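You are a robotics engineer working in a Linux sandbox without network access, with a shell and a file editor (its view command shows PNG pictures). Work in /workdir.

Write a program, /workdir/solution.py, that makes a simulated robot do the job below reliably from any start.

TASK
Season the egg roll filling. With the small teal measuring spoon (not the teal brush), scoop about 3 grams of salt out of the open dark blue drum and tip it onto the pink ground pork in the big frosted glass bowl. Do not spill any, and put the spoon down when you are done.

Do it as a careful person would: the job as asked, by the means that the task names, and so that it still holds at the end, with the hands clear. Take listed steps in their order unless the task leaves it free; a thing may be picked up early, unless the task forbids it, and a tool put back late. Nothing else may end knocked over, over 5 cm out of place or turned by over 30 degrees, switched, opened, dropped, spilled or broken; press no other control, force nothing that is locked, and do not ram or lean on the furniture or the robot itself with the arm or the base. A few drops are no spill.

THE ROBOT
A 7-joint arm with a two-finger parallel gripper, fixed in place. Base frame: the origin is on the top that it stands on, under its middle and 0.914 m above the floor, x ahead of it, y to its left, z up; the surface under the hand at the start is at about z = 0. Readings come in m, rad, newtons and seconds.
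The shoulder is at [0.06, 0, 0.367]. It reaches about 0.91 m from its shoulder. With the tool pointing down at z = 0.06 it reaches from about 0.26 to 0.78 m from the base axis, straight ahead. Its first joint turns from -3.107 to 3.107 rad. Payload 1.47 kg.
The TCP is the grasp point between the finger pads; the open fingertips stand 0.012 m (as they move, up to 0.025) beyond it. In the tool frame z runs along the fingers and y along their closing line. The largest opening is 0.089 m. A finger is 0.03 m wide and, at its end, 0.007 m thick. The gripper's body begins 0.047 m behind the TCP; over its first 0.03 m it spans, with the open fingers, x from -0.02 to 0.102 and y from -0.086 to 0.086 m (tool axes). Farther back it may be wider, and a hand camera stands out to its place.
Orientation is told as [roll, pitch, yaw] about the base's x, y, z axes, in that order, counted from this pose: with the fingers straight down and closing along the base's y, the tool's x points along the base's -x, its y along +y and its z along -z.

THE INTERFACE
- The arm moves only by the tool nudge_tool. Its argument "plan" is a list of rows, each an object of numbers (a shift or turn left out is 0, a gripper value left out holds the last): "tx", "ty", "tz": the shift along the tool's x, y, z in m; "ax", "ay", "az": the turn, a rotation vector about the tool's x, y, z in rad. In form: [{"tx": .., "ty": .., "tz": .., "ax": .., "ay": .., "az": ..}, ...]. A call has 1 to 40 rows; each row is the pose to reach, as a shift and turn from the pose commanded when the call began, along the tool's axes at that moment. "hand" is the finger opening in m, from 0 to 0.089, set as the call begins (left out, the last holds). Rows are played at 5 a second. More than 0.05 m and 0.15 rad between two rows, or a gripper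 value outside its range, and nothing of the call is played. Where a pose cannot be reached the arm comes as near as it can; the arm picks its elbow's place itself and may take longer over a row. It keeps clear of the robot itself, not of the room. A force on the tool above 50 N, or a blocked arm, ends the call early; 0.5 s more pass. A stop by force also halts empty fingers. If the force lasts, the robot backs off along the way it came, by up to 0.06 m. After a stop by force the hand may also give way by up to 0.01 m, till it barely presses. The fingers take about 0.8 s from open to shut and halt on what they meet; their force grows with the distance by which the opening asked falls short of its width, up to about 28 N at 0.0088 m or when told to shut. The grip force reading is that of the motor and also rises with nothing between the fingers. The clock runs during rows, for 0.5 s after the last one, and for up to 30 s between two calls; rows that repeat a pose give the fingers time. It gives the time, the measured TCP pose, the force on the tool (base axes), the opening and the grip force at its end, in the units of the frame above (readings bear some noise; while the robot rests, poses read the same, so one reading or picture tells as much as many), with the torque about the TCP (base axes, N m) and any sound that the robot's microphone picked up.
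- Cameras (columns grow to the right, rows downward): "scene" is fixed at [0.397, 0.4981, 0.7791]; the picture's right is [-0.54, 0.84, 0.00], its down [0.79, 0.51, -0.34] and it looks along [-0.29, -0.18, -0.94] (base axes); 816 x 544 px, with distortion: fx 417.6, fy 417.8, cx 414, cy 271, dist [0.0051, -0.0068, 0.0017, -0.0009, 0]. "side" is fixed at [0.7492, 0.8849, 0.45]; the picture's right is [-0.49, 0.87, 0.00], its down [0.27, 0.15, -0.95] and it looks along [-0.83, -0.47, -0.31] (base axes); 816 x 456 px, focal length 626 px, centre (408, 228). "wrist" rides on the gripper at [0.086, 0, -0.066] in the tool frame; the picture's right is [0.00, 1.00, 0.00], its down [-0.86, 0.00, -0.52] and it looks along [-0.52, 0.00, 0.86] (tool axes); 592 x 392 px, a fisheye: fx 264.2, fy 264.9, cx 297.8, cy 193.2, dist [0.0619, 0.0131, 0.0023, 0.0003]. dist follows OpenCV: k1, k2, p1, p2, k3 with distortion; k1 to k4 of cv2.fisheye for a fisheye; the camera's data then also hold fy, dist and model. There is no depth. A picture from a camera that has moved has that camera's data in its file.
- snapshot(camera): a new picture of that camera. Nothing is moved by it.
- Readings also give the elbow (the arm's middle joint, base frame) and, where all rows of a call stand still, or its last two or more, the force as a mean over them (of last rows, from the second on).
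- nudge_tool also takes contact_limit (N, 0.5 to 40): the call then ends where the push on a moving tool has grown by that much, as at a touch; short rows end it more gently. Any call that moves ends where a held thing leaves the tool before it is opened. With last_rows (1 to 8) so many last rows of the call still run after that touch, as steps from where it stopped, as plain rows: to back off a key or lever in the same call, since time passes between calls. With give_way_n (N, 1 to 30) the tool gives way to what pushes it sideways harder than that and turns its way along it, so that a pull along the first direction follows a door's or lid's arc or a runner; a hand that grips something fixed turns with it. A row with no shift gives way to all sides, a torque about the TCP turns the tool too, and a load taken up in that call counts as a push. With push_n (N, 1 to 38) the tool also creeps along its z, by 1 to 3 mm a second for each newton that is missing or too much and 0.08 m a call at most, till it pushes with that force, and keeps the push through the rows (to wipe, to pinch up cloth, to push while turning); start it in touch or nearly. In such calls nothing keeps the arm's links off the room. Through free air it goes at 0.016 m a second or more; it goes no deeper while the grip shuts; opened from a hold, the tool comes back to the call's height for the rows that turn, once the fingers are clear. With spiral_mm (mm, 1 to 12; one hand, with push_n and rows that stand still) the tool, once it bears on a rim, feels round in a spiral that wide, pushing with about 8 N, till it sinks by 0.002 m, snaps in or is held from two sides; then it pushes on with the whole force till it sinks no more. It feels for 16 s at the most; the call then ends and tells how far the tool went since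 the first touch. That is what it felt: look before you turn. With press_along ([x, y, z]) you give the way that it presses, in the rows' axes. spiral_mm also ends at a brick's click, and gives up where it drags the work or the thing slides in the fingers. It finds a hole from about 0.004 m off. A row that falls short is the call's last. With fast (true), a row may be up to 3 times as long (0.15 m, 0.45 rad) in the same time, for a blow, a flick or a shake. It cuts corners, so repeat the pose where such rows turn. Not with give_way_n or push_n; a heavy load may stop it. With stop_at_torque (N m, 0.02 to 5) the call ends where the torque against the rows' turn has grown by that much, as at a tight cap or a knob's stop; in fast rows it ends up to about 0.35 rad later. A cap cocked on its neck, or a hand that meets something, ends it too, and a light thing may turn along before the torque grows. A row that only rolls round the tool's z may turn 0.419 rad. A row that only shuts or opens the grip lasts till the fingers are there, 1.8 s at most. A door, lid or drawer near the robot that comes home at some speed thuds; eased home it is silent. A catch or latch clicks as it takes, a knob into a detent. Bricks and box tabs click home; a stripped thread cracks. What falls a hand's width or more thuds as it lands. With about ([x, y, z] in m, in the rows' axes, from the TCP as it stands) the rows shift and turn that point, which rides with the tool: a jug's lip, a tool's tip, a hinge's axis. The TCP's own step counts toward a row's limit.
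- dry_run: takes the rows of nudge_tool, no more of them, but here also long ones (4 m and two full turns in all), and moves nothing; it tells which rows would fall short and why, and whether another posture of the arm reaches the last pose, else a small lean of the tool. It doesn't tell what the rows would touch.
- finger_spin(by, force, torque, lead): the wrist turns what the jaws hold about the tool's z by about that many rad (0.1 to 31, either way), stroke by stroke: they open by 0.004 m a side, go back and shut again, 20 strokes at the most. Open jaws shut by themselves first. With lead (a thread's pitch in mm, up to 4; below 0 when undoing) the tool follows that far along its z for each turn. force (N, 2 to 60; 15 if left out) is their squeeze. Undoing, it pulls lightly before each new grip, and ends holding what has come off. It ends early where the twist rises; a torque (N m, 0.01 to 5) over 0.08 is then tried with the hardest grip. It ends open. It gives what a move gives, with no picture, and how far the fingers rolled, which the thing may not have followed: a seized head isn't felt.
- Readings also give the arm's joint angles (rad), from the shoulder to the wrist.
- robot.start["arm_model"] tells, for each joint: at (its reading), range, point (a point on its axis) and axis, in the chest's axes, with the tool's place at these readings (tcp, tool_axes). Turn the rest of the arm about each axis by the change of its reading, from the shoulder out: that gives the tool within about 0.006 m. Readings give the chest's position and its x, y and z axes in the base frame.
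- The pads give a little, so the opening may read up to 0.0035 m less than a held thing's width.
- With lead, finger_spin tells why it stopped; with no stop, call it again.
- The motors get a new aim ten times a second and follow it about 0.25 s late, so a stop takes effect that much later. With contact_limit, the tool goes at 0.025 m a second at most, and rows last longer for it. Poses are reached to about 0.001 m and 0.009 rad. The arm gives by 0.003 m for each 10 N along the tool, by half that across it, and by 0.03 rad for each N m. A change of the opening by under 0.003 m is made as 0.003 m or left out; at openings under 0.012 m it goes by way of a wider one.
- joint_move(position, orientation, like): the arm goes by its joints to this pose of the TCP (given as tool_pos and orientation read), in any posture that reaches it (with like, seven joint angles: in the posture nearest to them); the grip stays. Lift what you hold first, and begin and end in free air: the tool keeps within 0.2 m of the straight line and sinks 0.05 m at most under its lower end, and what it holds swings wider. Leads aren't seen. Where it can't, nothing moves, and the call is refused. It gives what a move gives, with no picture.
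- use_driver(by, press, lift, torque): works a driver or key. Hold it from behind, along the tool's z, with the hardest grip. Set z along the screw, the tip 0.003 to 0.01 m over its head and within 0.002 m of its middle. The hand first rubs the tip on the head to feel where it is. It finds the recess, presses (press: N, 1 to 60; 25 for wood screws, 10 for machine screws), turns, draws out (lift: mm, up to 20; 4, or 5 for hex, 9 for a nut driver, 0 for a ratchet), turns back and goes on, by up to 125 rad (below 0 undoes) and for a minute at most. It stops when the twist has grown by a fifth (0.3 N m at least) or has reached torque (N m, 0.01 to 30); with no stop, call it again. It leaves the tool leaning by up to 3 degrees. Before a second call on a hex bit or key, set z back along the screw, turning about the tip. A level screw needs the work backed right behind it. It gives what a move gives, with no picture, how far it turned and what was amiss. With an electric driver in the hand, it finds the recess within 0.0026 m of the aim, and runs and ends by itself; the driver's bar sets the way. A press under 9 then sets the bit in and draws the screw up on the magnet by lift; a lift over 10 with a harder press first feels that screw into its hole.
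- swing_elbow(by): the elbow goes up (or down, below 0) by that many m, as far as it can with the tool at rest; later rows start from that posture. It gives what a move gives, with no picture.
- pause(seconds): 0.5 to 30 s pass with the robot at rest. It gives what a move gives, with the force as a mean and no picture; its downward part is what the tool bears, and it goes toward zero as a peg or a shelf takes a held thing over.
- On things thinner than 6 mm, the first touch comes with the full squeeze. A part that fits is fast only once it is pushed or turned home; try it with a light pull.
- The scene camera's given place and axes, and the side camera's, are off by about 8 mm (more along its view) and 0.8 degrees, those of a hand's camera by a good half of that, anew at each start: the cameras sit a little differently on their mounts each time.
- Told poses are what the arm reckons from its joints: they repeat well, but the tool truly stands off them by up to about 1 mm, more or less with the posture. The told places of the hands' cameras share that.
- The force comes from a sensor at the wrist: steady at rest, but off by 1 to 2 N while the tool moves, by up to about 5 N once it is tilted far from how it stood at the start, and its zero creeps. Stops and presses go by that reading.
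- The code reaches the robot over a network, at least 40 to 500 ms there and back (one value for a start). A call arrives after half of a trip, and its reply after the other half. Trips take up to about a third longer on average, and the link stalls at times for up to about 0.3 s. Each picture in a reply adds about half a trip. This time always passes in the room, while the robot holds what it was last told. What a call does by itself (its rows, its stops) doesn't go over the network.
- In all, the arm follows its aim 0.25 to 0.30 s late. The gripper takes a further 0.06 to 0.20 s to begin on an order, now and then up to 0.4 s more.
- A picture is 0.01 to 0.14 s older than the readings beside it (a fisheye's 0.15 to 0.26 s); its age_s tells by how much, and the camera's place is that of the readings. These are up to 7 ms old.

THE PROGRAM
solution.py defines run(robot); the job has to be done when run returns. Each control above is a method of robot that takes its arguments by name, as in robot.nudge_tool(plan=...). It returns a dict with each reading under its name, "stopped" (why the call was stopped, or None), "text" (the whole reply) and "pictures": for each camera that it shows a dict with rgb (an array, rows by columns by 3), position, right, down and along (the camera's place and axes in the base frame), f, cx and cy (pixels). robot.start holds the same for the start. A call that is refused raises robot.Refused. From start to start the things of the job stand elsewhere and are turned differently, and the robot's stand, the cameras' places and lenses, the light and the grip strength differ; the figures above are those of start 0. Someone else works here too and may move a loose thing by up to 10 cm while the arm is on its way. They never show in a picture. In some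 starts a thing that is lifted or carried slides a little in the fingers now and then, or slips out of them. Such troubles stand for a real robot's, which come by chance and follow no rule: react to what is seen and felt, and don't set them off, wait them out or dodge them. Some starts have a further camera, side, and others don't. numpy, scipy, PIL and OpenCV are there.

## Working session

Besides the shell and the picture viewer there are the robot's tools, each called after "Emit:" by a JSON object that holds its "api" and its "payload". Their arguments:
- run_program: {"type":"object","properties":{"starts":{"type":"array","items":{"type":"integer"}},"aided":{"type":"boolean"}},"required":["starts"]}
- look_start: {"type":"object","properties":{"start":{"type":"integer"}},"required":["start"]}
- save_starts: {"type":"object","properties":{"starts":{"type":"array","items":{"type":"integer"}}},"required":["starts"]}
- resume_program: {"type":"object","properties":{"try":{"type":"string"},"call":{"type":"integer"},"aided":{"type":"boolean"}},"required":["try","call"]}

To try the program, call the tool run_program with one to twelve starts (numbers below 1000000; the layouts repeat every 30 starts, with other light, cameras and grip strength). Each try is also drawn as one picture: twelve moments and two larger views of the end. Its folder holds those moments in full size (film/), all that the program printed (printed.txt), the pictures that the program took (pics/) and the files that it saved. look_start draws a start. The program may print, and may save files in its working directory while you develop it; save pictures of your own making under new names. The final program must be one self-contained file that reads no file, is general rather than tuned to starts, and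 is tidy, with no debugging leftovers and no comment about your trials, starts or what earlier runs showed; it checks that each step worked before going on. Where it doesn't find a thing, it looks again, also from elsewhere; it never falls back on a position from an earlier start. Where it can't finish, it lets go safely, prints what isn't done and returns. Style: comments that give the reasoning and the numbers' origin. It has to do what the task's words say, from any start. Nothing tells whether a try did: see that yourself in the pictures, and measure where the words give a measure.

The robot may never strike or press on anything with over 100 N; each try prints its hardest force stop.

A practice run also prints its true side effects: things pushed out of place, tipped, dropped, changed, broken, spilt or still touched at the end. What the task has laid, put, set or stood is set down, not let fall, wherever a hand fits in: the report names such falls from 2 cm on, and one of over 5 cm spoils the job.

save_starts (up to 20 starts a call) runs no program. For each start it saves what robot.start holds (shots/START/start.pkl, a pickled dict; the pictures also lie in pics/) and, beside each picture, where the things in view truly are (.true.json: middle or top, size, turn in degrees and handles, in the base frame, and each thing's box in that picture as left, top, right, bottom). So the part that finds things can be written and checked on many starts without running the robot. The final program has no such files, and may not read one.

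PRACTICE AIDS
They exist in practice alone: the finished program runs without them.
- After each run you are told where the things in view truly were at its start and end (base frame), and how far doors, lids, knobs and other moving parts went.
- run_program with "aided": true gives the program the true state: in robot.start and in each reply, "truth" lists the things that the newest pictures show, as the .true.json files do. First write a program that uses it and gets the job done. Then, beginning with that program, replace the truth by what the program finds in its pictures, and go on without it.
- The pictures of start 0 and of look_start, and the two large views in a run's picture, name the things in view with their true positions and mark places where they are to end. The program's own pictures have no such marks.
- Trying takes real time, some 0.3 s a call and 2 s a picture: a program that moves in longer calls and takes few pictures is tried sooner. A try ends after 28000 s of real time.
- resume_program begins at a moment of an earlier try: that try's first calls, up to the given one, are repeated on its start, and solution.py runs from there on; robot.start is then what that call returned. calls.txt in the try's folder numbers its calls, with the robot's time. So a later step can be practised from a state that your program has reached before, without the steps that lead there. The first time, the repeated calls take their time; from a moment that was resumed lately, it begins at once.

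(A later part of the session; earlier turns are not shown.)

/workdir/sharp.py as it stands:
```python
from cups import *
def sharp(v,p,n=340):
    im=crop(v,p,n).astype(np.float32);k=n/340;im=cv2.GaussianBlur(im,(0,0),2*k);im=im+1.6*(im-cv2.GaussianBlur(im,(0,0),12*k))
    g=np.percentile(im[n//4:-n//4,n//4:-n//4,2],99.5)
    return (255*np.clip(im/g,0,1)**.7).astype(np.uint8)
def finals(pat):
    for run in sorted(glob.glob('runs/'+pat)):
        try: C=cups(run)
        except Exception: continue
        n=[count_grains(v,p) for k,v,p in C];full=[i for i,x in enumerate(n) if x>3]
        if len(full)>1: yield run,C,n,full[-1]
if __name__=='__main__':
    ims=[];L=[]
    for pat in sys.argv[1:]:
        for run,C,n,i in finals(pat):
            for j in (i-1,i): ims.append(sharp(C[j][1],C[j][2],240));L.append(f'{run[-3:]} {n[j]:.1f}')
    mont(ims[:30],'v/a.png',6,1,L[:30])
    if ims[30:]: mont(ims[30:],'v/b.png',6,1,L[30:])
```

Emit:
{"api": "run_program", "payload": {"starts": [231,232,233,234,235]}}

```text
start 231: the program ran to its end; ended at 594 s after 330 calls; force stops 0; side effects: wrapper was pushed out of place; picture: runs/065_start231/film.png
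truly, at the start (base frame, m): teal measuring spoon middle [0.306, 0.333, 0.003], turned -130.0 degrees; salt drum middle [0.509, 0.142, 0.064], turned -45.0 degrees; frosted glass bowl middle [0.492, 0.464, 0.078], turned -45.0 degrees; egg roll middle [0.422, -0.04, 0.018], turned 48.0 degrees; egg roll middle [0.454, -0.072, 0.018], turned 51.0 degrees; egg roll middle [0.39, -0.008, 0.018], turned 45.0 degrees; steel tray middle [0.424, -0.042, 0.009], turned -45.0 degrees; egg roll middle [0.358, 0.024, 0.018], turned 42.0 degrees; egg middle [0.727, 0.018, 0.025], turned -56.0 degrees; egg middle [0.771, -0.023, 0.025], turned -88.0 degrees
truly, at the end (base frame, m): teal measuring spoon middle [0.4, 0.274, 0.003], turned -97.0 degrees; salt drum middle [0.509, 0.142, 0.064], turned -45.0 degrees; frosted glass bowl middle [0.492, 0.464, 0.078], turned -45.0 degrees; teal pastry brush middle [0.198, 0.356, 0.062], turned 64.0 degrees; egg roll wrapper middle [0.22, 0.265, 0.008], its own corners [[0.1, 0.303, 0.021], [0.211, 0.199, 0.012], [0.335, 0.265, 0.001], [0.274, 0.314, 0.001]], 54% lying open; egg roll middle [0.358, 0.024, 0.018], turned 42.0 degrees; brush cup middle [0.191, 0.339, 0.038], turned -45.0 degrees; egg roll wrapper middle [0.206, 0.14, 0.004], its own corners [[0.082, 0.115, 0.004], [0.228, 0.015, 0.004], [0.329, 0.162, 0.004], [0.181, 0.262, 0.002]], 100% lying open; egg roll wrapper middle [0.21, 0.142, 0.002], its own corners [[0.083, 0.122, 0.002], [0.227, 0.017, 0.001], [0.333, 0.161, 0.002], [0.191, 0.264, 0.001]], 100% lying open; egg roll wrapper middle [0.204, 0.145, 0.003], its own corners [[0.077, 0.136, 0.003], [0.211, 0.019, 0.002], [0.329, 0.153, 0.003], [0.195, 0.265, 0.002]], 100% lying open; egg roll wrapper middle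 [0.206, 0.142, 0.001], its own corners [[0.079, 0.129, 0.001], [0.217, 0.016, 0.001], [0.33, 0.154, 0.001], [0.194, 0.265, 0.001]], 100% lying open; egg roll middle [0.39, -0.008, 0.018], turned 45.0 degrees
Mishap: the spoon slipped out of the fingers.
Mishap: the hand can't get at the spoon.
Mishap: the spoon slipped out of the fingers.
About 2.6 g of salt are on the pork, and the spoon is put down.

start 232: the program ran to its end; ended at 217 s after 89 calls; force stops 0; side effects: none; picture: runs/065_start232/film.png
truly, at the start (base frame, m): teal measuring spoon middle [0.027, 0.447, 0.003], turned -1.0 degrees; salt drum middle [0.26, 0.46, 0.064], turned 0.0 degrees; frosted glass bowl middle [0.02, 0.676, 0.078], turned 0.0 degrees; teal pastry brush middle [-0.112, 0.391, 0.062], turned 109.0 degrees; brush cup middle [-0.105, 0.375, 0.038], turned 0.0 degrees; egg roll wrapper middle [0.041, 0.26, 0.005], its own corners [[-0.057, 0.177, 0.003], [0.12, 0.161, 0.005], [0.136, 0.339, 0.005], [-0.041, 0.355, 0.004]], 100% lying open; egg roll wrapper middle [0.044, 0.259, 0.002], its own corners [[-0.043, 0.165, 0.002], [0.135, 0.171, 0.001], [0.13, 0.349, 0.002], [-0.048, 0.343, 0.002]], 100% lying open; egg roll wrapper middle [0.043, 0.255, 0.004], its own corners [[-0.04, 0.158, 0.004], [0.137, 0.17, 0.004], [0.126, 0.348, 0.004], [-0.052, 0.336, 0.004]], 100% lying open; egg roll wrapper middle [0.038, 0.258, 0.003], its own corners [[-0.056, 0.172, 0.002], [0.121, 0.162, 0.002], [0.132, 0.34, 0.003], [-0.046, 0.35, 0.002]], 100% lying open; egg roll middle [0.237, 0.27, 0.018], turned 87.0 degrees; egg roll middle [0.282, 0.27, 0.018], turned 90.0 degrees; carrot piece middle [-0.136, 0.624, 0.023], turned 20.0 degrees; carrot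 piece middle [-0.149, 0.597, 0.02], turned 100.0 degrees; egg roll middle [0.327, 0.27, 0.018], turned 93.0 degrees; cornstarch lid middle [-0.245, 0.247, 0.148], turned 0.0 degrees; steel tray middle [0.33, 0.27, 0.009], turned 0.0 degrees
truly, at the end (base frame, m): teal measuring spoon middle [0.143, 0.501, 0.003], turned -120.0 degrees; salt drum middle [0.26, 0.46, 0.064], turned 0.0 degrees; frosted glass bowl middle [0.02, 0.676, 0.078], turned 0.0 degrees; teal pastry brush middle [-0.112, 0.391, 0.062], turned 109.0 degrees
About 3.0 g of salt are on the pork, and the spoon is put down.

start 233: the program ran to its end; ended at 283 s after 124 calls; force stops 0; side effects: none; picture: runs/065_start233/film.png
truly, at the start (base frame, m): teal measuring spoon middle [0.226, 0.071, 0.003], turned 160.0 degrees; salt drum middle [0.46, -0.31, 0.064], turned -90.0 degrees; frosted glass bowl middle [0.676, -0.07, 0.078], turned -90.0 degrees; teal pastry brush middle [0.391, 0.062, 0.062], turned 19.0 degrees; brush cup middle [0.375, 0.055, 0.038], turned -90.0 degrees; carrot piece middle [0.597, 0.099, 0.02], turned 10.0 degrees; carrot piece middle [0.624, 0.086, 0.023], turned -70.0 degrees; cornstarch lid middle [0.247, 0.195, 0.148], turned -90.0 degrees; big fluted bowl middle [0.511, 0.247, 0.054], turned -90.0 degrees; egg roll wrapper middle [0.26, -0.091, 0.005], its own corners [[0.177, 0.007, 0.003], [0.161, -0.17, 0.005], [0.339, -0.187, 0.005], [0.355, -0.009, 0.004]], 100% lying open; egg roll wrapper middle [0.258, -0.089, 0.003], its own corners [[0.172, 0.006, 0.002], [0.162, -0.171, 0.002], [0.34, -0.182, 0.003], [0.35, -0.004, 0.002]], 100% lying open; egg roll wrapper middle [0.259, -0.094, 0.002], its own corners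 [[0.165, -0.007, 0.002], [0.171, -0.185, 0.001], [0.349, -0.18, 0.002], [0.343, -0.002, 0.002]], 100% lying open; egg roll wrapper middle [0.255, -0.093, 0.004], its own corners [[0.158, -0.01, 0.004], [0.17, -0.187, 0.004], [0.348, -0.176, 0.004], [0.336, 0.002, 0.004]], 100% lying open; egg roll wrapper middle [0.257, -0.091, 0.001], its own corners [[0.168, 0.001, 0.001], [0.164, -0.178, 0.001], [0.343, -0.182, 0.001], [0.346, -0.003, 0.001]], 100% lying open; cornstarch canister middle [0.247, 0.195, 0.076], turned -90.0 degrees; garlic powder lid middle [0.665, 0.19, 0.008], turned -90.0 degrees
truly, at the end (base frame, m): teal measuring spoon middle [0.484, -0.067, 0.003], turned -122.0 degrees; salt drum middle [0.46, -0.31, 0.064], turned -90.0 degrees; frosted glass bowl middle [0.676, -0.07, 0.078], turned -90.0 degrees; teal pastry brush middle [0.391, 0.062, 0.062], turned 19.0 degrees; brush cup middle [0.375, 0.055, 0.038], turned -90.0 degrees; cornstarch lid middle [0.247, 0.195, 0.148], turned -90.0 degrees; egg roll wrapper middle [0.26, -0.091, 0.005], its own corners [[0.177, 0.007, 0.003], [0.161, -0.17, 0.005], [0.339, -0.187, 0.005], [0.355, -0.009, 0.004]], 100% lying open; egg roll wrapper middle [0.258, -0.089, 0.003], its own corners [[0.172, 0.006, 0.002], [0.162, -0.171, 0.002], [0.34, -0.182, 0.003], [0.35, -0.004, 0.002]], 100% lying open; egg roll wrapper middle [0.255, -0.093, 0.004], its own corners [[0.158, -0.01, 0.004], [0.17, -0.187, 0.004], [0.348, -0.176, 0.004], [0.336, 0.002, 0.004]], 100% lying open; egg roll wrapper middle [0.259, -0.094, 0.002], its own corners [[0.165, -0.007, 0.002], [0.171, -0.185, 0.001], [0.349, -0.18, 0.002], [0.343, -0.002, 0.002]], 100% lying open; egg roll wrapper middle [0.257, -0.091, 0.001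], its own corners [[0.168, 0.001, 0.001], [0.164, -0.178, 0.001], [0.343, -0.182, 0.001], [0.346, -0.003, 0.001]], 100% lying open
About 2.7 g of salt are on the pork, and the spoon is put down.

start 234: the program ran to its end; ended at 189 s after 90 calls; force stops 0; side effects: none; picture: runs/065_start234/film.png
truly, at the start (base frame, m): teal measuring spoon middle [0.263, 0.307, 0.003], turned -51.0 degrees; salt drum middle [0.474, 0.177, 0.064], turned -45.0 degrees; frosted glass bowl middle [0.457, 0.499, 0.078], turned -45.0 degrees; egg roll middle [0.355, 0.027, 0.018], turned 45.0 degrees; egg roll middle [0.387, -0.005, 0.018], turned 48.0 degrees; egg roll middle [0.323, 0.059, 0.018], turned 42.0 degrees; egg roll middle [0.419, -0.036, 0.018], turned 51.0 degrees; steel tray middle [0.389, -0.007, 0.009], turned -45.0 degrees; egg middle [0.692, 0.054, 0.025], turned -56.0 degrees; egg middle [0.735, 0.013, 0.025], turned -88.0 degrees; white plate middle [0.745, 0.059, 0.012], turned -45.0 degrees; egg roll wrapper middle [0.177, 0.19, 0.005], its own corners [[0.049, 0.201, 0.003], [0.163, 0.065, 0.005], [0.301, 0.179, 0.005], [0.186, 0.315, 0.004]], 100% lying open; egg roll wrapper middle [0.179, 0.187, 0.002], its own corners [[0.051, 0.182, 0.002], [0.181, 0.061, 0.001], [0.303, 0.191, 0.002], [0.173, 0.312, 0.002]], 100% lying open; egg roll wrapper middle [0.175, 0.185, 0.004], its own corners [[0.048, 0.176, 0.004], [0.182, 0.059, 0.004], [0.3, 0.193, 0.004], [0.165, 0.31, 0.004]], 100% lying open; egg roll wrapper middle [0.174, 0.19, 0.003], its own corners [[0.046, 0.197, 0.002], [0.165, 0.064, 0.002], [0.298, 0.183, 0.003], [0.179, 0.316, 0.002]], 100% lying open; egg roll wrapper middle [0.175, 0.188, 0.001],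 its own corners [[0.047, 0.19, 0.001], [0.171, 0.061, 0.001], [0.3, 0.185, 0.001], [0.176, 0.313, 0.001]], 100% lying open
truly, at the end (base frame, m): teal measuring spoon middle [0.462, 0.278, 0.003], turned -3.0 degrees; salt drum middle [0.474, 0.177, 0.064], turned -45.0 degrees; frosted glass bowl middle [0.457, 0.499, 0.078], turned -45.0 degrees
About 2.9 g of salt are on the pork, and the spoon is put down.

start 235: the program ran to its end; ended at 273 s after 113 calls; force stops 0; side effects: none; picture: runs/065_start235/film.png
truly, at the start (base frame, m): teal measuring spoon middle [0.394, 0.254, 0.003], turned 42.0 degrees; salt drum middle [0.474, 0.177, 0.064], turned -45.0 degrees; frosted glass bowl middle [0.457, 0.499, 0.078], turned -45.0 degrees; egg roll middle [0.323, 0.059, 0.018], turned 42.0 degrees; egg roll middle [0.355, 0.027, 0.018], turned 45.0 degrees; egg roll middle [0.387, -0.005, 0.018], turned 48.0 degrees; steel tray middle [0.389, -0.007, 0.009], turned -45.0 degrees; egg roll middle [0.419, -0.036, 0.018], turned 51.0 degrees; egg roll wrapper middle [0.177, 0.19, 0.005], its own corners [[0.049, 0.201, 0.003], [0.163, 0.065, 0.005], [0.301, 0.179, 0.005], [0.186, 0.315, 0.004]], 100% lying open; egg roll wrapper middle [0.175, 0.185, 0.004], its own corners [[0.048, 0.176, 0.004], [0.182, 0.059, 0.004], [0.3, 0.193, 0.004], [0.165, 0.31, 0.004]], 100% lying open; egg roll wrapper middle [0.179, 0.187, 0.002], its own corners [[0.051, 0.182, 0.002], [0.181, 0.061, 0.001], [0.303, 0.191, 0.002], [0.173, 0.312, 0.002]], 100% lying open; egg roll wrapper middle [0.174, 0.19, 0.003], its own corners [[0.046, 0.197, 0.002], [0.165, 0.064, 0.002], [0.298, 0.183, 0.003], [0.179, 0.316, 0.002]], 100% lying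 open; teal pastry brush middle [0.162, 0.391, 0.062], turned 64.0 degrees; brush cup middle [0.155, 0.375, 0.038], turned -45.0 degrees; egg middle [0.692, 0.054, 0.025], turned -56.0 degrees
truly, at the end (base frame, m): teal measuring spoon middle [0.542, 0.248, 0.003], turned -34.0 degrees; salt drum middle [0.474, 0.177, 0.064], turned -45.0 degrees; frosted glass bowl middle [0.457, 0.499, 0.078], turned -45.0 degrees; garlic powder jar middle [0.742, 0.41, 0.056], turned -30.0 degrees
About 2.9 g of salt are on the pork, and the spoon is put down.
```

```bash
cd /workdir; cmp solution.py sol_065.py && echo plain; uptime; ps aux --sort=-%cpu | head -5 | cut -c1-160; ls -ld --time-style=full-iso runs/065*/printed.txt
```

```text
plain
 21:31:02 up 22:58,  0 users,  load average: 0.02, 0.06, 0.08
USER       PID %CPU %MEM    VSZ   RSS TTY      STAT START   TIME COMMAND
root         1  0.3  0.3  67184 14376 ?        S<Ll Dec26   4:34 /process_api --firecracker-init --addr 0.0.0.0:2024 --max-ws-buffer-size 32768 --block-local-co
root     13122  0.3  0.0      0     0 ?        I    18:48   0:30 [kdamond.0]
root     14438  0.0  0.0      0     0 ?        I    20:23   0:00 [kworker/1:1-virtio_vsock]
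-rw-r--r-- 1 agent agent 197 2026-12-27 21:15:34.518750172 +0000 runs/065_start231/printed.txt
-rw-r--r-- 1 agent agent  64 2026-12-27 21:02:27.294549795 +0000 runs/065_start232/printed.txt
-rw-r--r-- 1 agent agent  64 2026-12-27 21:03:34.448186087 +0000 runs/065_start233/printed.txt
-rw-r--r-- 1 agent agent  64 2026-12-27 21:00:51.994935782 +0000 runs/065_start234/printed.txt
-rw-r--r-- 1 agent agent  64 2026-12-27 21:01:35.901338846 +0000 runs/065_start235/printed.txt
```

Emit:
{"api": "run_program", "payload": {"starts": [236,237,238,240,241,242]}}

```text
start 236: the program ran to its end; ended at 358 s after 150 calls; force stops 0; side effects: none; picture: runs/066_start236/film.png
truly, at the start (base frame, m): teal measuring spoon middle [0.317, 0.348, 0.003], turned 55.0 degrees; salt drum middle [0.474, 0.177, 0.064], turned -45.0 degrees; frosted glass bowl middle [0.457, 0.499, 0.078], turned -45.0 degrees; egg roll middle [0.323, 0.059, 0.018], turned 42.0 degrees; egg roll middle [0.355, 0.027, 0.018], turned 45.0 degrees; cutting board middle [0.503, 0.535, 0.008], turned -36.0 degrees; teal pastry brush middle [0.162, 0.391, 0.062], turned 64.0 degrees; garlic powder jar middle [0.742, 0.41, 0.056], turned -30.0 degrees; egg roll middle [0.387, -0.005, 0.018], turned 48.0 degrees; steel tray middle [0.389, -0.007, 0.009], turned -45.0 degrees; egg roll wrapper middle [0.177, 0.19, 0.005], its own corners [[0.049, 0.201, 0.003], [0.163, 0.065, 0.005], [0.301, 0.179, 0.005], [0.186, 0.315, 0.004]], 100% lying open; brush cup middle [0.155, 0.375, 0.038], turned -45.0 degrees; egg roll wrapper middle [0.179, 0.187, 0.002], its own corners [[0.051, 0.182, 0.002], [0.181, 0.061, 0.001], [0.303, 0.191, 0.002], [0.173, 0.312, 0.002]], 100% lying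 open; egg roll middle [0.419, -0.036, 0.018], turned 51.0 degrees; egg middle [0.692, 0.054, 0.025], turned -56.0 degrees; egg roll wrapper middle [0.175, 0.185, 0.004], its own corners [[0.048, 0.176, 0.004], [0.182, 0.059, 0.004], [0.3, 0.193, 0.004], [0.165, 0.31, 0.004]], 100% lying open
truly, at the end (base frame, m): teal measuring spoon middle [0.539, 0.248, 0.003], turned -34.0 degrees; salt drum middle [0.474, 0.177, 0.064], turned -45.0 degrees; frosted glass bowl middle [0.457, 0.499, 0.078], turned -45.0 degrees; garlic powder jar middle [0.742, 0.41, 0.056], turned -30.0 degrees; egg middle [0.692, 0.054, 0.025], turned -56.0 degrees
Mishap: the spoon slipped out of the fingers.
About 3.1 g of salt are on the pork, and the spoon is put down.

start 237: the program ran to its end; ended at 309 s after 137 calls; force stops 0; side effects: none; picture: runs/066_start237/film.png
truly, at the start (base frame, m): teal measuring spoon middle [0.055, 0.495, 0.003], turned -21.0 degrees; salt drum middle [0.26, 0.46, 0.064], turned 0.0 degrees; frosted glass bowl middle [0.02, 0.676, 0.078], turned 0.0 degrees; egg roll middle [0.372, 0.27, 0.018], turned 96.0 degrees; egg roll middle [0.327, 0.27, 0.018], turned 93.0 degrees; steel tray middle [0.33, 0.27, 0.009], turned 0.0 degrees; egg roll middle [0.282, 0.27, 0.018], turned 90.0 degrees; egg roll middle [0.237, 0.27, 0.018], turned 87.0 degrees; egg middle [0.502, 0.527, 0.025], turned -11.0 degrees; egg middle [0.561, 0.529, 0.025], turned -43.0 degrees; kitchen scale middle [0.67, 0.3, 0.009], turned 0.0 degrees; white plate middle [0.535, 0.568, 0.012], turned 0.0 degrees
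truly, at the end (base frame, m): teal measuring spoon middle [0.118, 0.448, 0.003], turned -170.0 degrees; salt drum middle [0.26, 0.46, 0.064], turned 0.0 degrees; frosted glass bowl middle [0.02, 0.676, 0.078], turned 0.0 degrees; teal pastry brush middle [-0.112, 0.391, 0.062], turned 109.0 degrees; brush cup middle [-0.105, 0.375, 0.038], turned 0.0 degrees; egg roll wrapper middle [0.041, 0.26, 0.005], its own corners [[-0.057, 0.177, 0.003], [0.12, 0.161, 0.005], [0.136, 0.339, 0.005], [-0.041, 0.355, 0.004]], 100% lying open
About 2.8 g of salt are on the pork, and the spoon is put down.

start 238: the program ran to its end; ended at 266 s after 143 calls; force stops 0; side effects: none; picture: runs/066_start238/film.png
truly, at the start (base frame, m): teal measuring spoon middle [0.299, 0.36, 0.003], turned -159.0 degrees; salt drum middle [0.474, 0.177, 0.064], turned -45.0 degrees; frosted glass bowl middle [0.457, 0.499, 0.078], turned -45.0 degrees; egg roll middle [0.419, -0.036, 0.018], turned 51.0 degrees; egg roll middle [0.387, -0.005, 0.018], turned 48.0 degrees; egg middle [0.692, 0.054, 0.025], turned -56.0 degrees; egg roll middle [0.355, 0.027, 0.018], turned 45.0 degrees; steel tray middle [0.389, -0.007, 0.009], turned -45.0 degrees; egg roll middle [0.323, 0.059, 0.018], turned 42.0 degrees; egg middle [0.735, 0.013, 0.025], turned -88.0 degrees; white plate middle [0.745, 0.059, 0.012], turned -45.0 degrees; kitchen scale middle [0.651, -0.226, 0.009], turned -45.0 degrees
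truly, at the end (base frame, m): teal measuring spoon middle [0.421, 0.306, 0.003], turned 177.0 degrees; salt drum middle [0.474, 0.177, 0.064], turned -45.0 degrees; frosted glass bowl middle [0.457, 0.499, 0.078], turned -45.0 degrees; teal pastry brush middle [0.162, 0.391, 0.062], turned 64.0 degrees; brush cup middle [0.155, 0.375, 0.038], turned -45.0 degrees; egg roll wrapper middle [0.177, 0.19, 0.005], its own corners [[0.049, 0.201, 0.003], [0.163, 0.065, 0.005], [0.301, 0.179, 0.005], [0.186, 0.315, 0.004]], 100% lying open; egg roll wrapper middle [0.175, 0.185, 0.004], its own corners [[0.048, 0.176, 0.004], [0.182, 0.059, 0.004], [0.3, 0.193, 0.004], [0.165, 0.31, 0.004]], 100% lying open; egg roll wrapper middle [0.179, 0.187, 0.002], its own corners [[0.051, 0.182, 0.002], [0.181, 0.061, 0.001], [0.303, 0.191, 0.002], [0.173, 0.312, 0.002]], 100% lying open; egg roll wrapper middle [0.174, 0.19, 0.003], its own corners [[0.046, 0.197, 0.002], [0.165, 0.064, 0.002], [0.298, 0.183, 0.003], [0.179, 0.316, 0.002]], 100% lying open; egg roll middle [0.323, 0.059, 0.018], turned 42.0 degrees
About 2.9 g of salt are on the pork, and the spoon is put down.

start 240: the program ran to its end; ended at 252 s after 116 calls; force stops 0; side effects: none; picture: runs/066_start240/film.png
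truly, at the start (base frame, m): teal measuring spoon middle [0.027, 0.458, 0.003], turned 39.0 degrees; salt drum middle [0.26, 0.46, 0.064], turned 0.0 degrees; frosted glass bowl middle [0.02, 0.676, 0.078], turned 0.0 degrees; teal pastry brush middle [-0.112, 0.391, 0.062], turned 109.0 degrees; brush cup middle [-0.105, 0.375, 0.038], turned 0.0 degrees; egg roll wrapper middle [0.041, 0.26, 0.005], its own corners [[-0.057, 0.177, 0.003], [0.12, 0.161, 0.005], [0.136, 0.339, 0.005], [-0.041, 0.355, 0.004]], 100% lying open; egg roll wrapper middle [0.038, 0.258, 0.003], its own corners [[-0.056, 0.172, 0.002], [0.121, 0.162, 0.002], [0.132, 0.34, 0.003], [-0.046, 0.35, 0.002]], 100% lying open; egg roll wrapper middle [0.043, 0.255, 0.004], its own corners [[-0.04, 0.158, 0.004], [0.137, 0.17, 0.004], [0.126, 0.348, 0.004], [-0.052, 0.336, 0.004]], 100% lying open; egg roll wrapper middle [0.044, 0.259, 0.002], its own corners [[-0.043, 0.165, 0.002], [0.135, 0.171, 0.001], [0.13, 0.349, 0.002], [-0.048, 0.343, 0.002]], 100% lying open; egg roll wrapper middle [0.041, 0.257, 0.001], its own corners [[-0.051, 0.168, 0.001], [0.128, 0.164, 0.001], [0.132, 0.343, 0.001], [-0.047, 0.346, 0.001]], 100% lying open; cornstarch lid middle [-0.245, 0.247, 0.148], turned 0.0 degrees; egg roll middle [0.237, 0.27, 0.018], turned 87.0 degrees; cornstarch canister middle [-0.245, 0.247, 0.076], turned 0.0 degrees; egg roll middle [0.282, 0.27, 0.018], turned 90.0 degrees; carrot piece middle [-0.149, 0.597, 0.02], turned 100.0 degrees; carrot piece middle [-0.136, 0.624, 0.023], turned 20.0 degrees
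truly, at the end (base frame, m): teal measuring spoon middle [0.1, 0.435, 0.003], turned -50.0 degrees; salt drum middle [0.26, 0.46, 0.064], turned 0.0 degrees; frosted glass bowl middle [0.02, 0.676, 0.078], turned 0.0 degrees; teal pastry brush middle [-0.112, 0.391, 0.062], turned 109.0 degrees; egg roll middle [0.237, 0.27, 0.018], turned 87.0 degrees; egg roll wrapper middle [0.041, 0.26, 0.005], its own corners [[-0.057, 0.177, 0.003], [0.12, 0.161, 0.005], [0.136, 0.339, 0.005], [-0.041, 0.355, 0.004]], 100% lying open; egg roll wrapper middle [0.043, 0.255, 0.004], its own corners [[-0.04, 0.158, 0.004], [0.137, 0.17, 0.004], [0.126, 0.348, 0.004], [-0.052, 0.336, 0.004]], 100% lying open; egg roll wrapper middle [0.044, 0.259, 0.002], its own corners [[-0.043, 0.165, 0.002], [0.135, 0.171, 0.001], [0.13, 0.349, 0.002], [-0.048, 0.343, 0.002]], 100% lying open; egg roll wrapper middle [0.038, 0.258, 0.003], its own corners [[-0.056, 0.172, 0.002], [0.121, 0.162, 0.002], [0.132, 0.34, 0.003], [-0.046, 0.35, 0.002]], 100% lying open; egg roll wrapper middle [0.041, 0.257, 0.001], its own corners [[-0.051, 0.168, 0.001], [0.128, 0.164, 0.001], [0.132, 0.343, 0.001], [-0.047, 0.346, 0.001]], 100% lying open; brush cup middle [-0.105, 0.375, 0.038], turned 0.0 degrees; egg roll middle [0.282, 0.27, 0.018], turned 90.0 degrees
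About 2.9 g of salt are on the pork, and the spoon is put down.

start 241: the program ran to its end; ended at 360 s after 147 calls; force stops 0; side effects: none; picture: runs/066_start241/film.png
truly, at the start (base frame, m): teal measuring spoon middle [-0.002, 0.443, 0.003], turned -112.0 degrees; salt drum middle [0.26, 0.46, 0.064], turned 0.0 degrees; frosted glass bowl middle [0.02, 0.676, 0.078], turned 0.0 degrees; teal pastry brush middle [-0.112, 0.391, 0.062], turned 109.0 degrees; egg roll middle [0.237, 0.27, 0.018], turned 87.0 degrees; brush cup middle [-0.105, 0.375, 0.038], turned 0.0 degrees; egg roll wrapper middle [0.041, 0.26, 0.005], its own corners [[-0.057, 0.177, 0.003], [0.12, 0.161, 0.005], [0.136, 0.339, 0.005], [-0.041, 0.355, 0.004]], 100% lying open; egg roll wrapper middle [0.044, 0.259, 0.002], its own corners [[-0.043, 0.165, 0.002], [0.135, 0.171, 0.001], [0.13, 0.349, 0.002], [-0.048, 0.343, 0.002]], 100% lying open; egg roll wrapper middle [0.043, 0.255, 0.004], its own corners [[-0.04, 0.158, 0.004], [0.137, 0.17, 0.004], [0.126, 0.348, 0.004], [-0.052, 0.336, 0.004]], 100% lying open; egg roll wrapper middle [0.038, 0.258, 0.003], its own corners [[-0.056, 0.172, 0.002], [0.121, 0.162, 0.002], [0.132, 0.34, 0.003], [-0.046, 0.35, 0.002]], 100% lying open; egg roll middle [0.282, 0.27, 0.018], turned 90.0 degrees; egg roll middle [0.327, 0.27, 0.018], turned 93.0 degrees
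truly, at the end (base frame, m): teal measuring spoon middle [0.136, 0.514, 0.003], turned -131.0 degrees; salt drum middle [0.26, 0.46, 0.064], turned 0.0 degrees; frosted glass bowl middle [0.02, 0.676, 0.078], turned 0.0 degrees; teal pastry brush middle [-0.112, 0.391, 0.062], turned 109.0 degrees; brush cup middle [-0.105, 0.375, 0.038], turned 0.0 degrees; egg roll wrapper middle [0.041, 0.26, 0.005], its own corners [[-0.057, 0.177, 0.003], [0.12, 0.161, 0.005], [0.136, 0.339, 0.005], [-0.041, 0.355, 0.004]], 100% lying open; egg roll middle [0.237, 0.27, 0.018], turned 87.0 degrees; egg roll wrapper middle [0.043, 0.255, 0.004], its own corners [[-0.04, 0.158, 0.004], [0.137, 0.17, 0.004], [0.126, 0.348, 0.004], [-0.052, 0.336, 0.004]], 100% lying open; egg roll wrapper middle [0.044, 0.259, 0.002], its own corners [[-0.043, 0.165, 0.002], [0.135, 0.171, 0.001], [0.13, 0.349, 0.002], [-0.048, 0.343, 0.002]], 100% lying open
About 2.7 g of salt are on the pork, and the spoon is put down.

start 242: the program ran to its end; ended at 256 s after 119 calls; force stops 0; side effects: none; picture: runs/066_start242/film.png
truly, at the start (base frame, m): teal measuring spoon middle [0.019, 0.431, 0.003], turned 125.0 degrees; salt drum middle [0.26, 0.46, 0.064], turned 0.0 degrees; frosted glass bowl middle [0.02, 0.676, 0.078], turned 0.0 degrees; egg roll middle [0.237, 0.27, 0.018], turned 87.0 degrees; egg roll middle [0.282, 0.27, 0.018], turned 90.0 degrees; egg roll middle [0.327, 0.27, 0.018], turned 93.0 degrees; egg roll middle [0.372, 0.27, 0.018], turned 96.0 degrees; steel tray middle [0.33, 0.27, 0.009], turned 0.0 degrees; egg roll wrapper middle [0.041, 0.26, 0.005], its own corners [[-0.057, 0.177, 0.003], [0.12, 0.161, 0.005], [0.136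, 0.339, 0.005], [-0.041, 0.355, 0.004]], 100% lying open; egg roll wrapper middle [0.043, 0.255, 0.004], its own corners [[-0.04, 0.158, 0.004], [0.137, 0.17, 0.004], [0.126, 0.348, 0.004], [-0.052, 0.336, 0.004]], 100% lying open; egg roll wrapper middle [0.044, 0.259, 0.002], its own corners [[-0.043, 0.165, 0.002], [0.135, 0.171, 0.001], [0.13, 0.349, 0.002], [-0.048, 0.343, 0.002]], 100% lying open; egg roll wrapper middle [0.038, 0.258, 0.003], its own corners [[-0.056, 0.172, 0.002], [0.121, 0.162, 0.002], [0.132, 0.34, 0.003], [-0.046, 0.35, 0.002]], 100% lying open; egg middle [0.502, 0.527, 0.025], turned -11.0 degrees; teal pastry brush middle [-0.112, 0.391, 0.062], turned 109.0 degrees; egg middle [0.561, 0.529, 0.025], turned -43.0 degrees; brush cup middle [-0.105, 0.375, 0.038], turned 0.0 degrees
truly, at the end (base frame, m): teal measuring spoon middle [0.051, 0.468, 0.003], turned -50.0 degrees; salt drum middle [0.26, 0.46, 0.064], turned 0.0 degrees; frosted glass bowl middle [0.02, 0.676, 0.078], turned 0.0 degrees; teal pastry brush middle [-0.112, 0.391, 0.062], turned 109.0 degrees; brush cup middle [-0.105, 0.375, 0.038], turned 0.0 degrees; cornstarch lid middle [-0.245, 0.247, 0.148], turned 0.0 degrees; egg roll wrapper middle [0.041, 0.26, 0.005], its own corners [[-0.057, 0.177, 0.003], [0.12, 0.161, 0.005], [0.136, 0.339, 0.005], [-0.041, 0.355, 0.004]], 100% lying open; egg roll wrapper middle [0.043, 0.255, 0.004], its own corners [[-0.04, 0.158, 0.004], [0.137, 0.17, 0.004], [0.126, 0.348, 0.004], [-0.052, 0.336, 0.004]], 100% lying open; egg roll wrapper middle [0.038, 0.258, 0.003], its own corners [[-0.056, 0.172, 0.002], [0.121, 0.162, 0.002], [0.132, 0.34, 0.003], [-0.046, 0.35, 0.002]], 100% lying open; egg roll wrapper middle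 [0.044, 0.259, 0.002], its own corners [[-0.043, 0.165, 0.002], [0.135, 0.171, 0.001], [0.13, 0.349, 0.002], [-0.048, 0.343, 0.002]], 100% lying open
About 3.3 g of salt are on the pork, and the spoon is put down.
```

```bash
cd /workdir; timeout 60 python sharp.py '06[56]*' 2>&1 | tail -15; cp v/a.png v/loads.png
```

```text
(no output)
```

```bash
cd /workdir; rm -f v/loads.png v/l65.png v/l66.png; for n in 65 66; do sed "s#v/a.png#v/l$n.png#g" sharp.py > sharp$n.py; (OMP_NUM_THREADS=1 OPENBLAS_NUM_THREADS=1 timeout 110 python sharp$n.py "0$n*" > v/l$n.txt 2>&1 &) ; done; for i in $(seq 55); do sleep 2; pgrep -f "sharp6[56].py" >/dev/null || break; done; ls -l v/l6*; tail -8 v/l65.txt v/l66.txt; cmp solution.py sol_065.py && echo plain
```

```text
-rw-r--r-- 1 agent agent 996142 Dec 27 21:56 v/l65.png
-rw-r--r-- 1 agent agent      0 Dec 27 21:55 v/l65.txt
-rw-r--r-- 1 agent agent      0 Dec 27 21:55 v/l66.txt
plain
tail: option used in invalid context -- 8
```

View /workdir/v/l65.png

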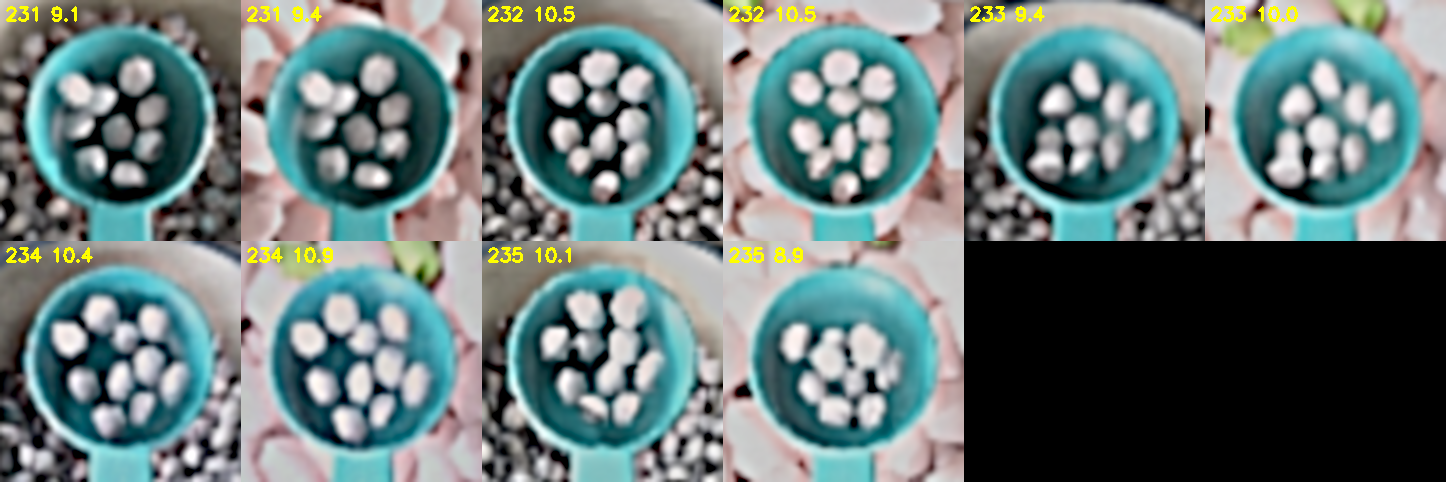

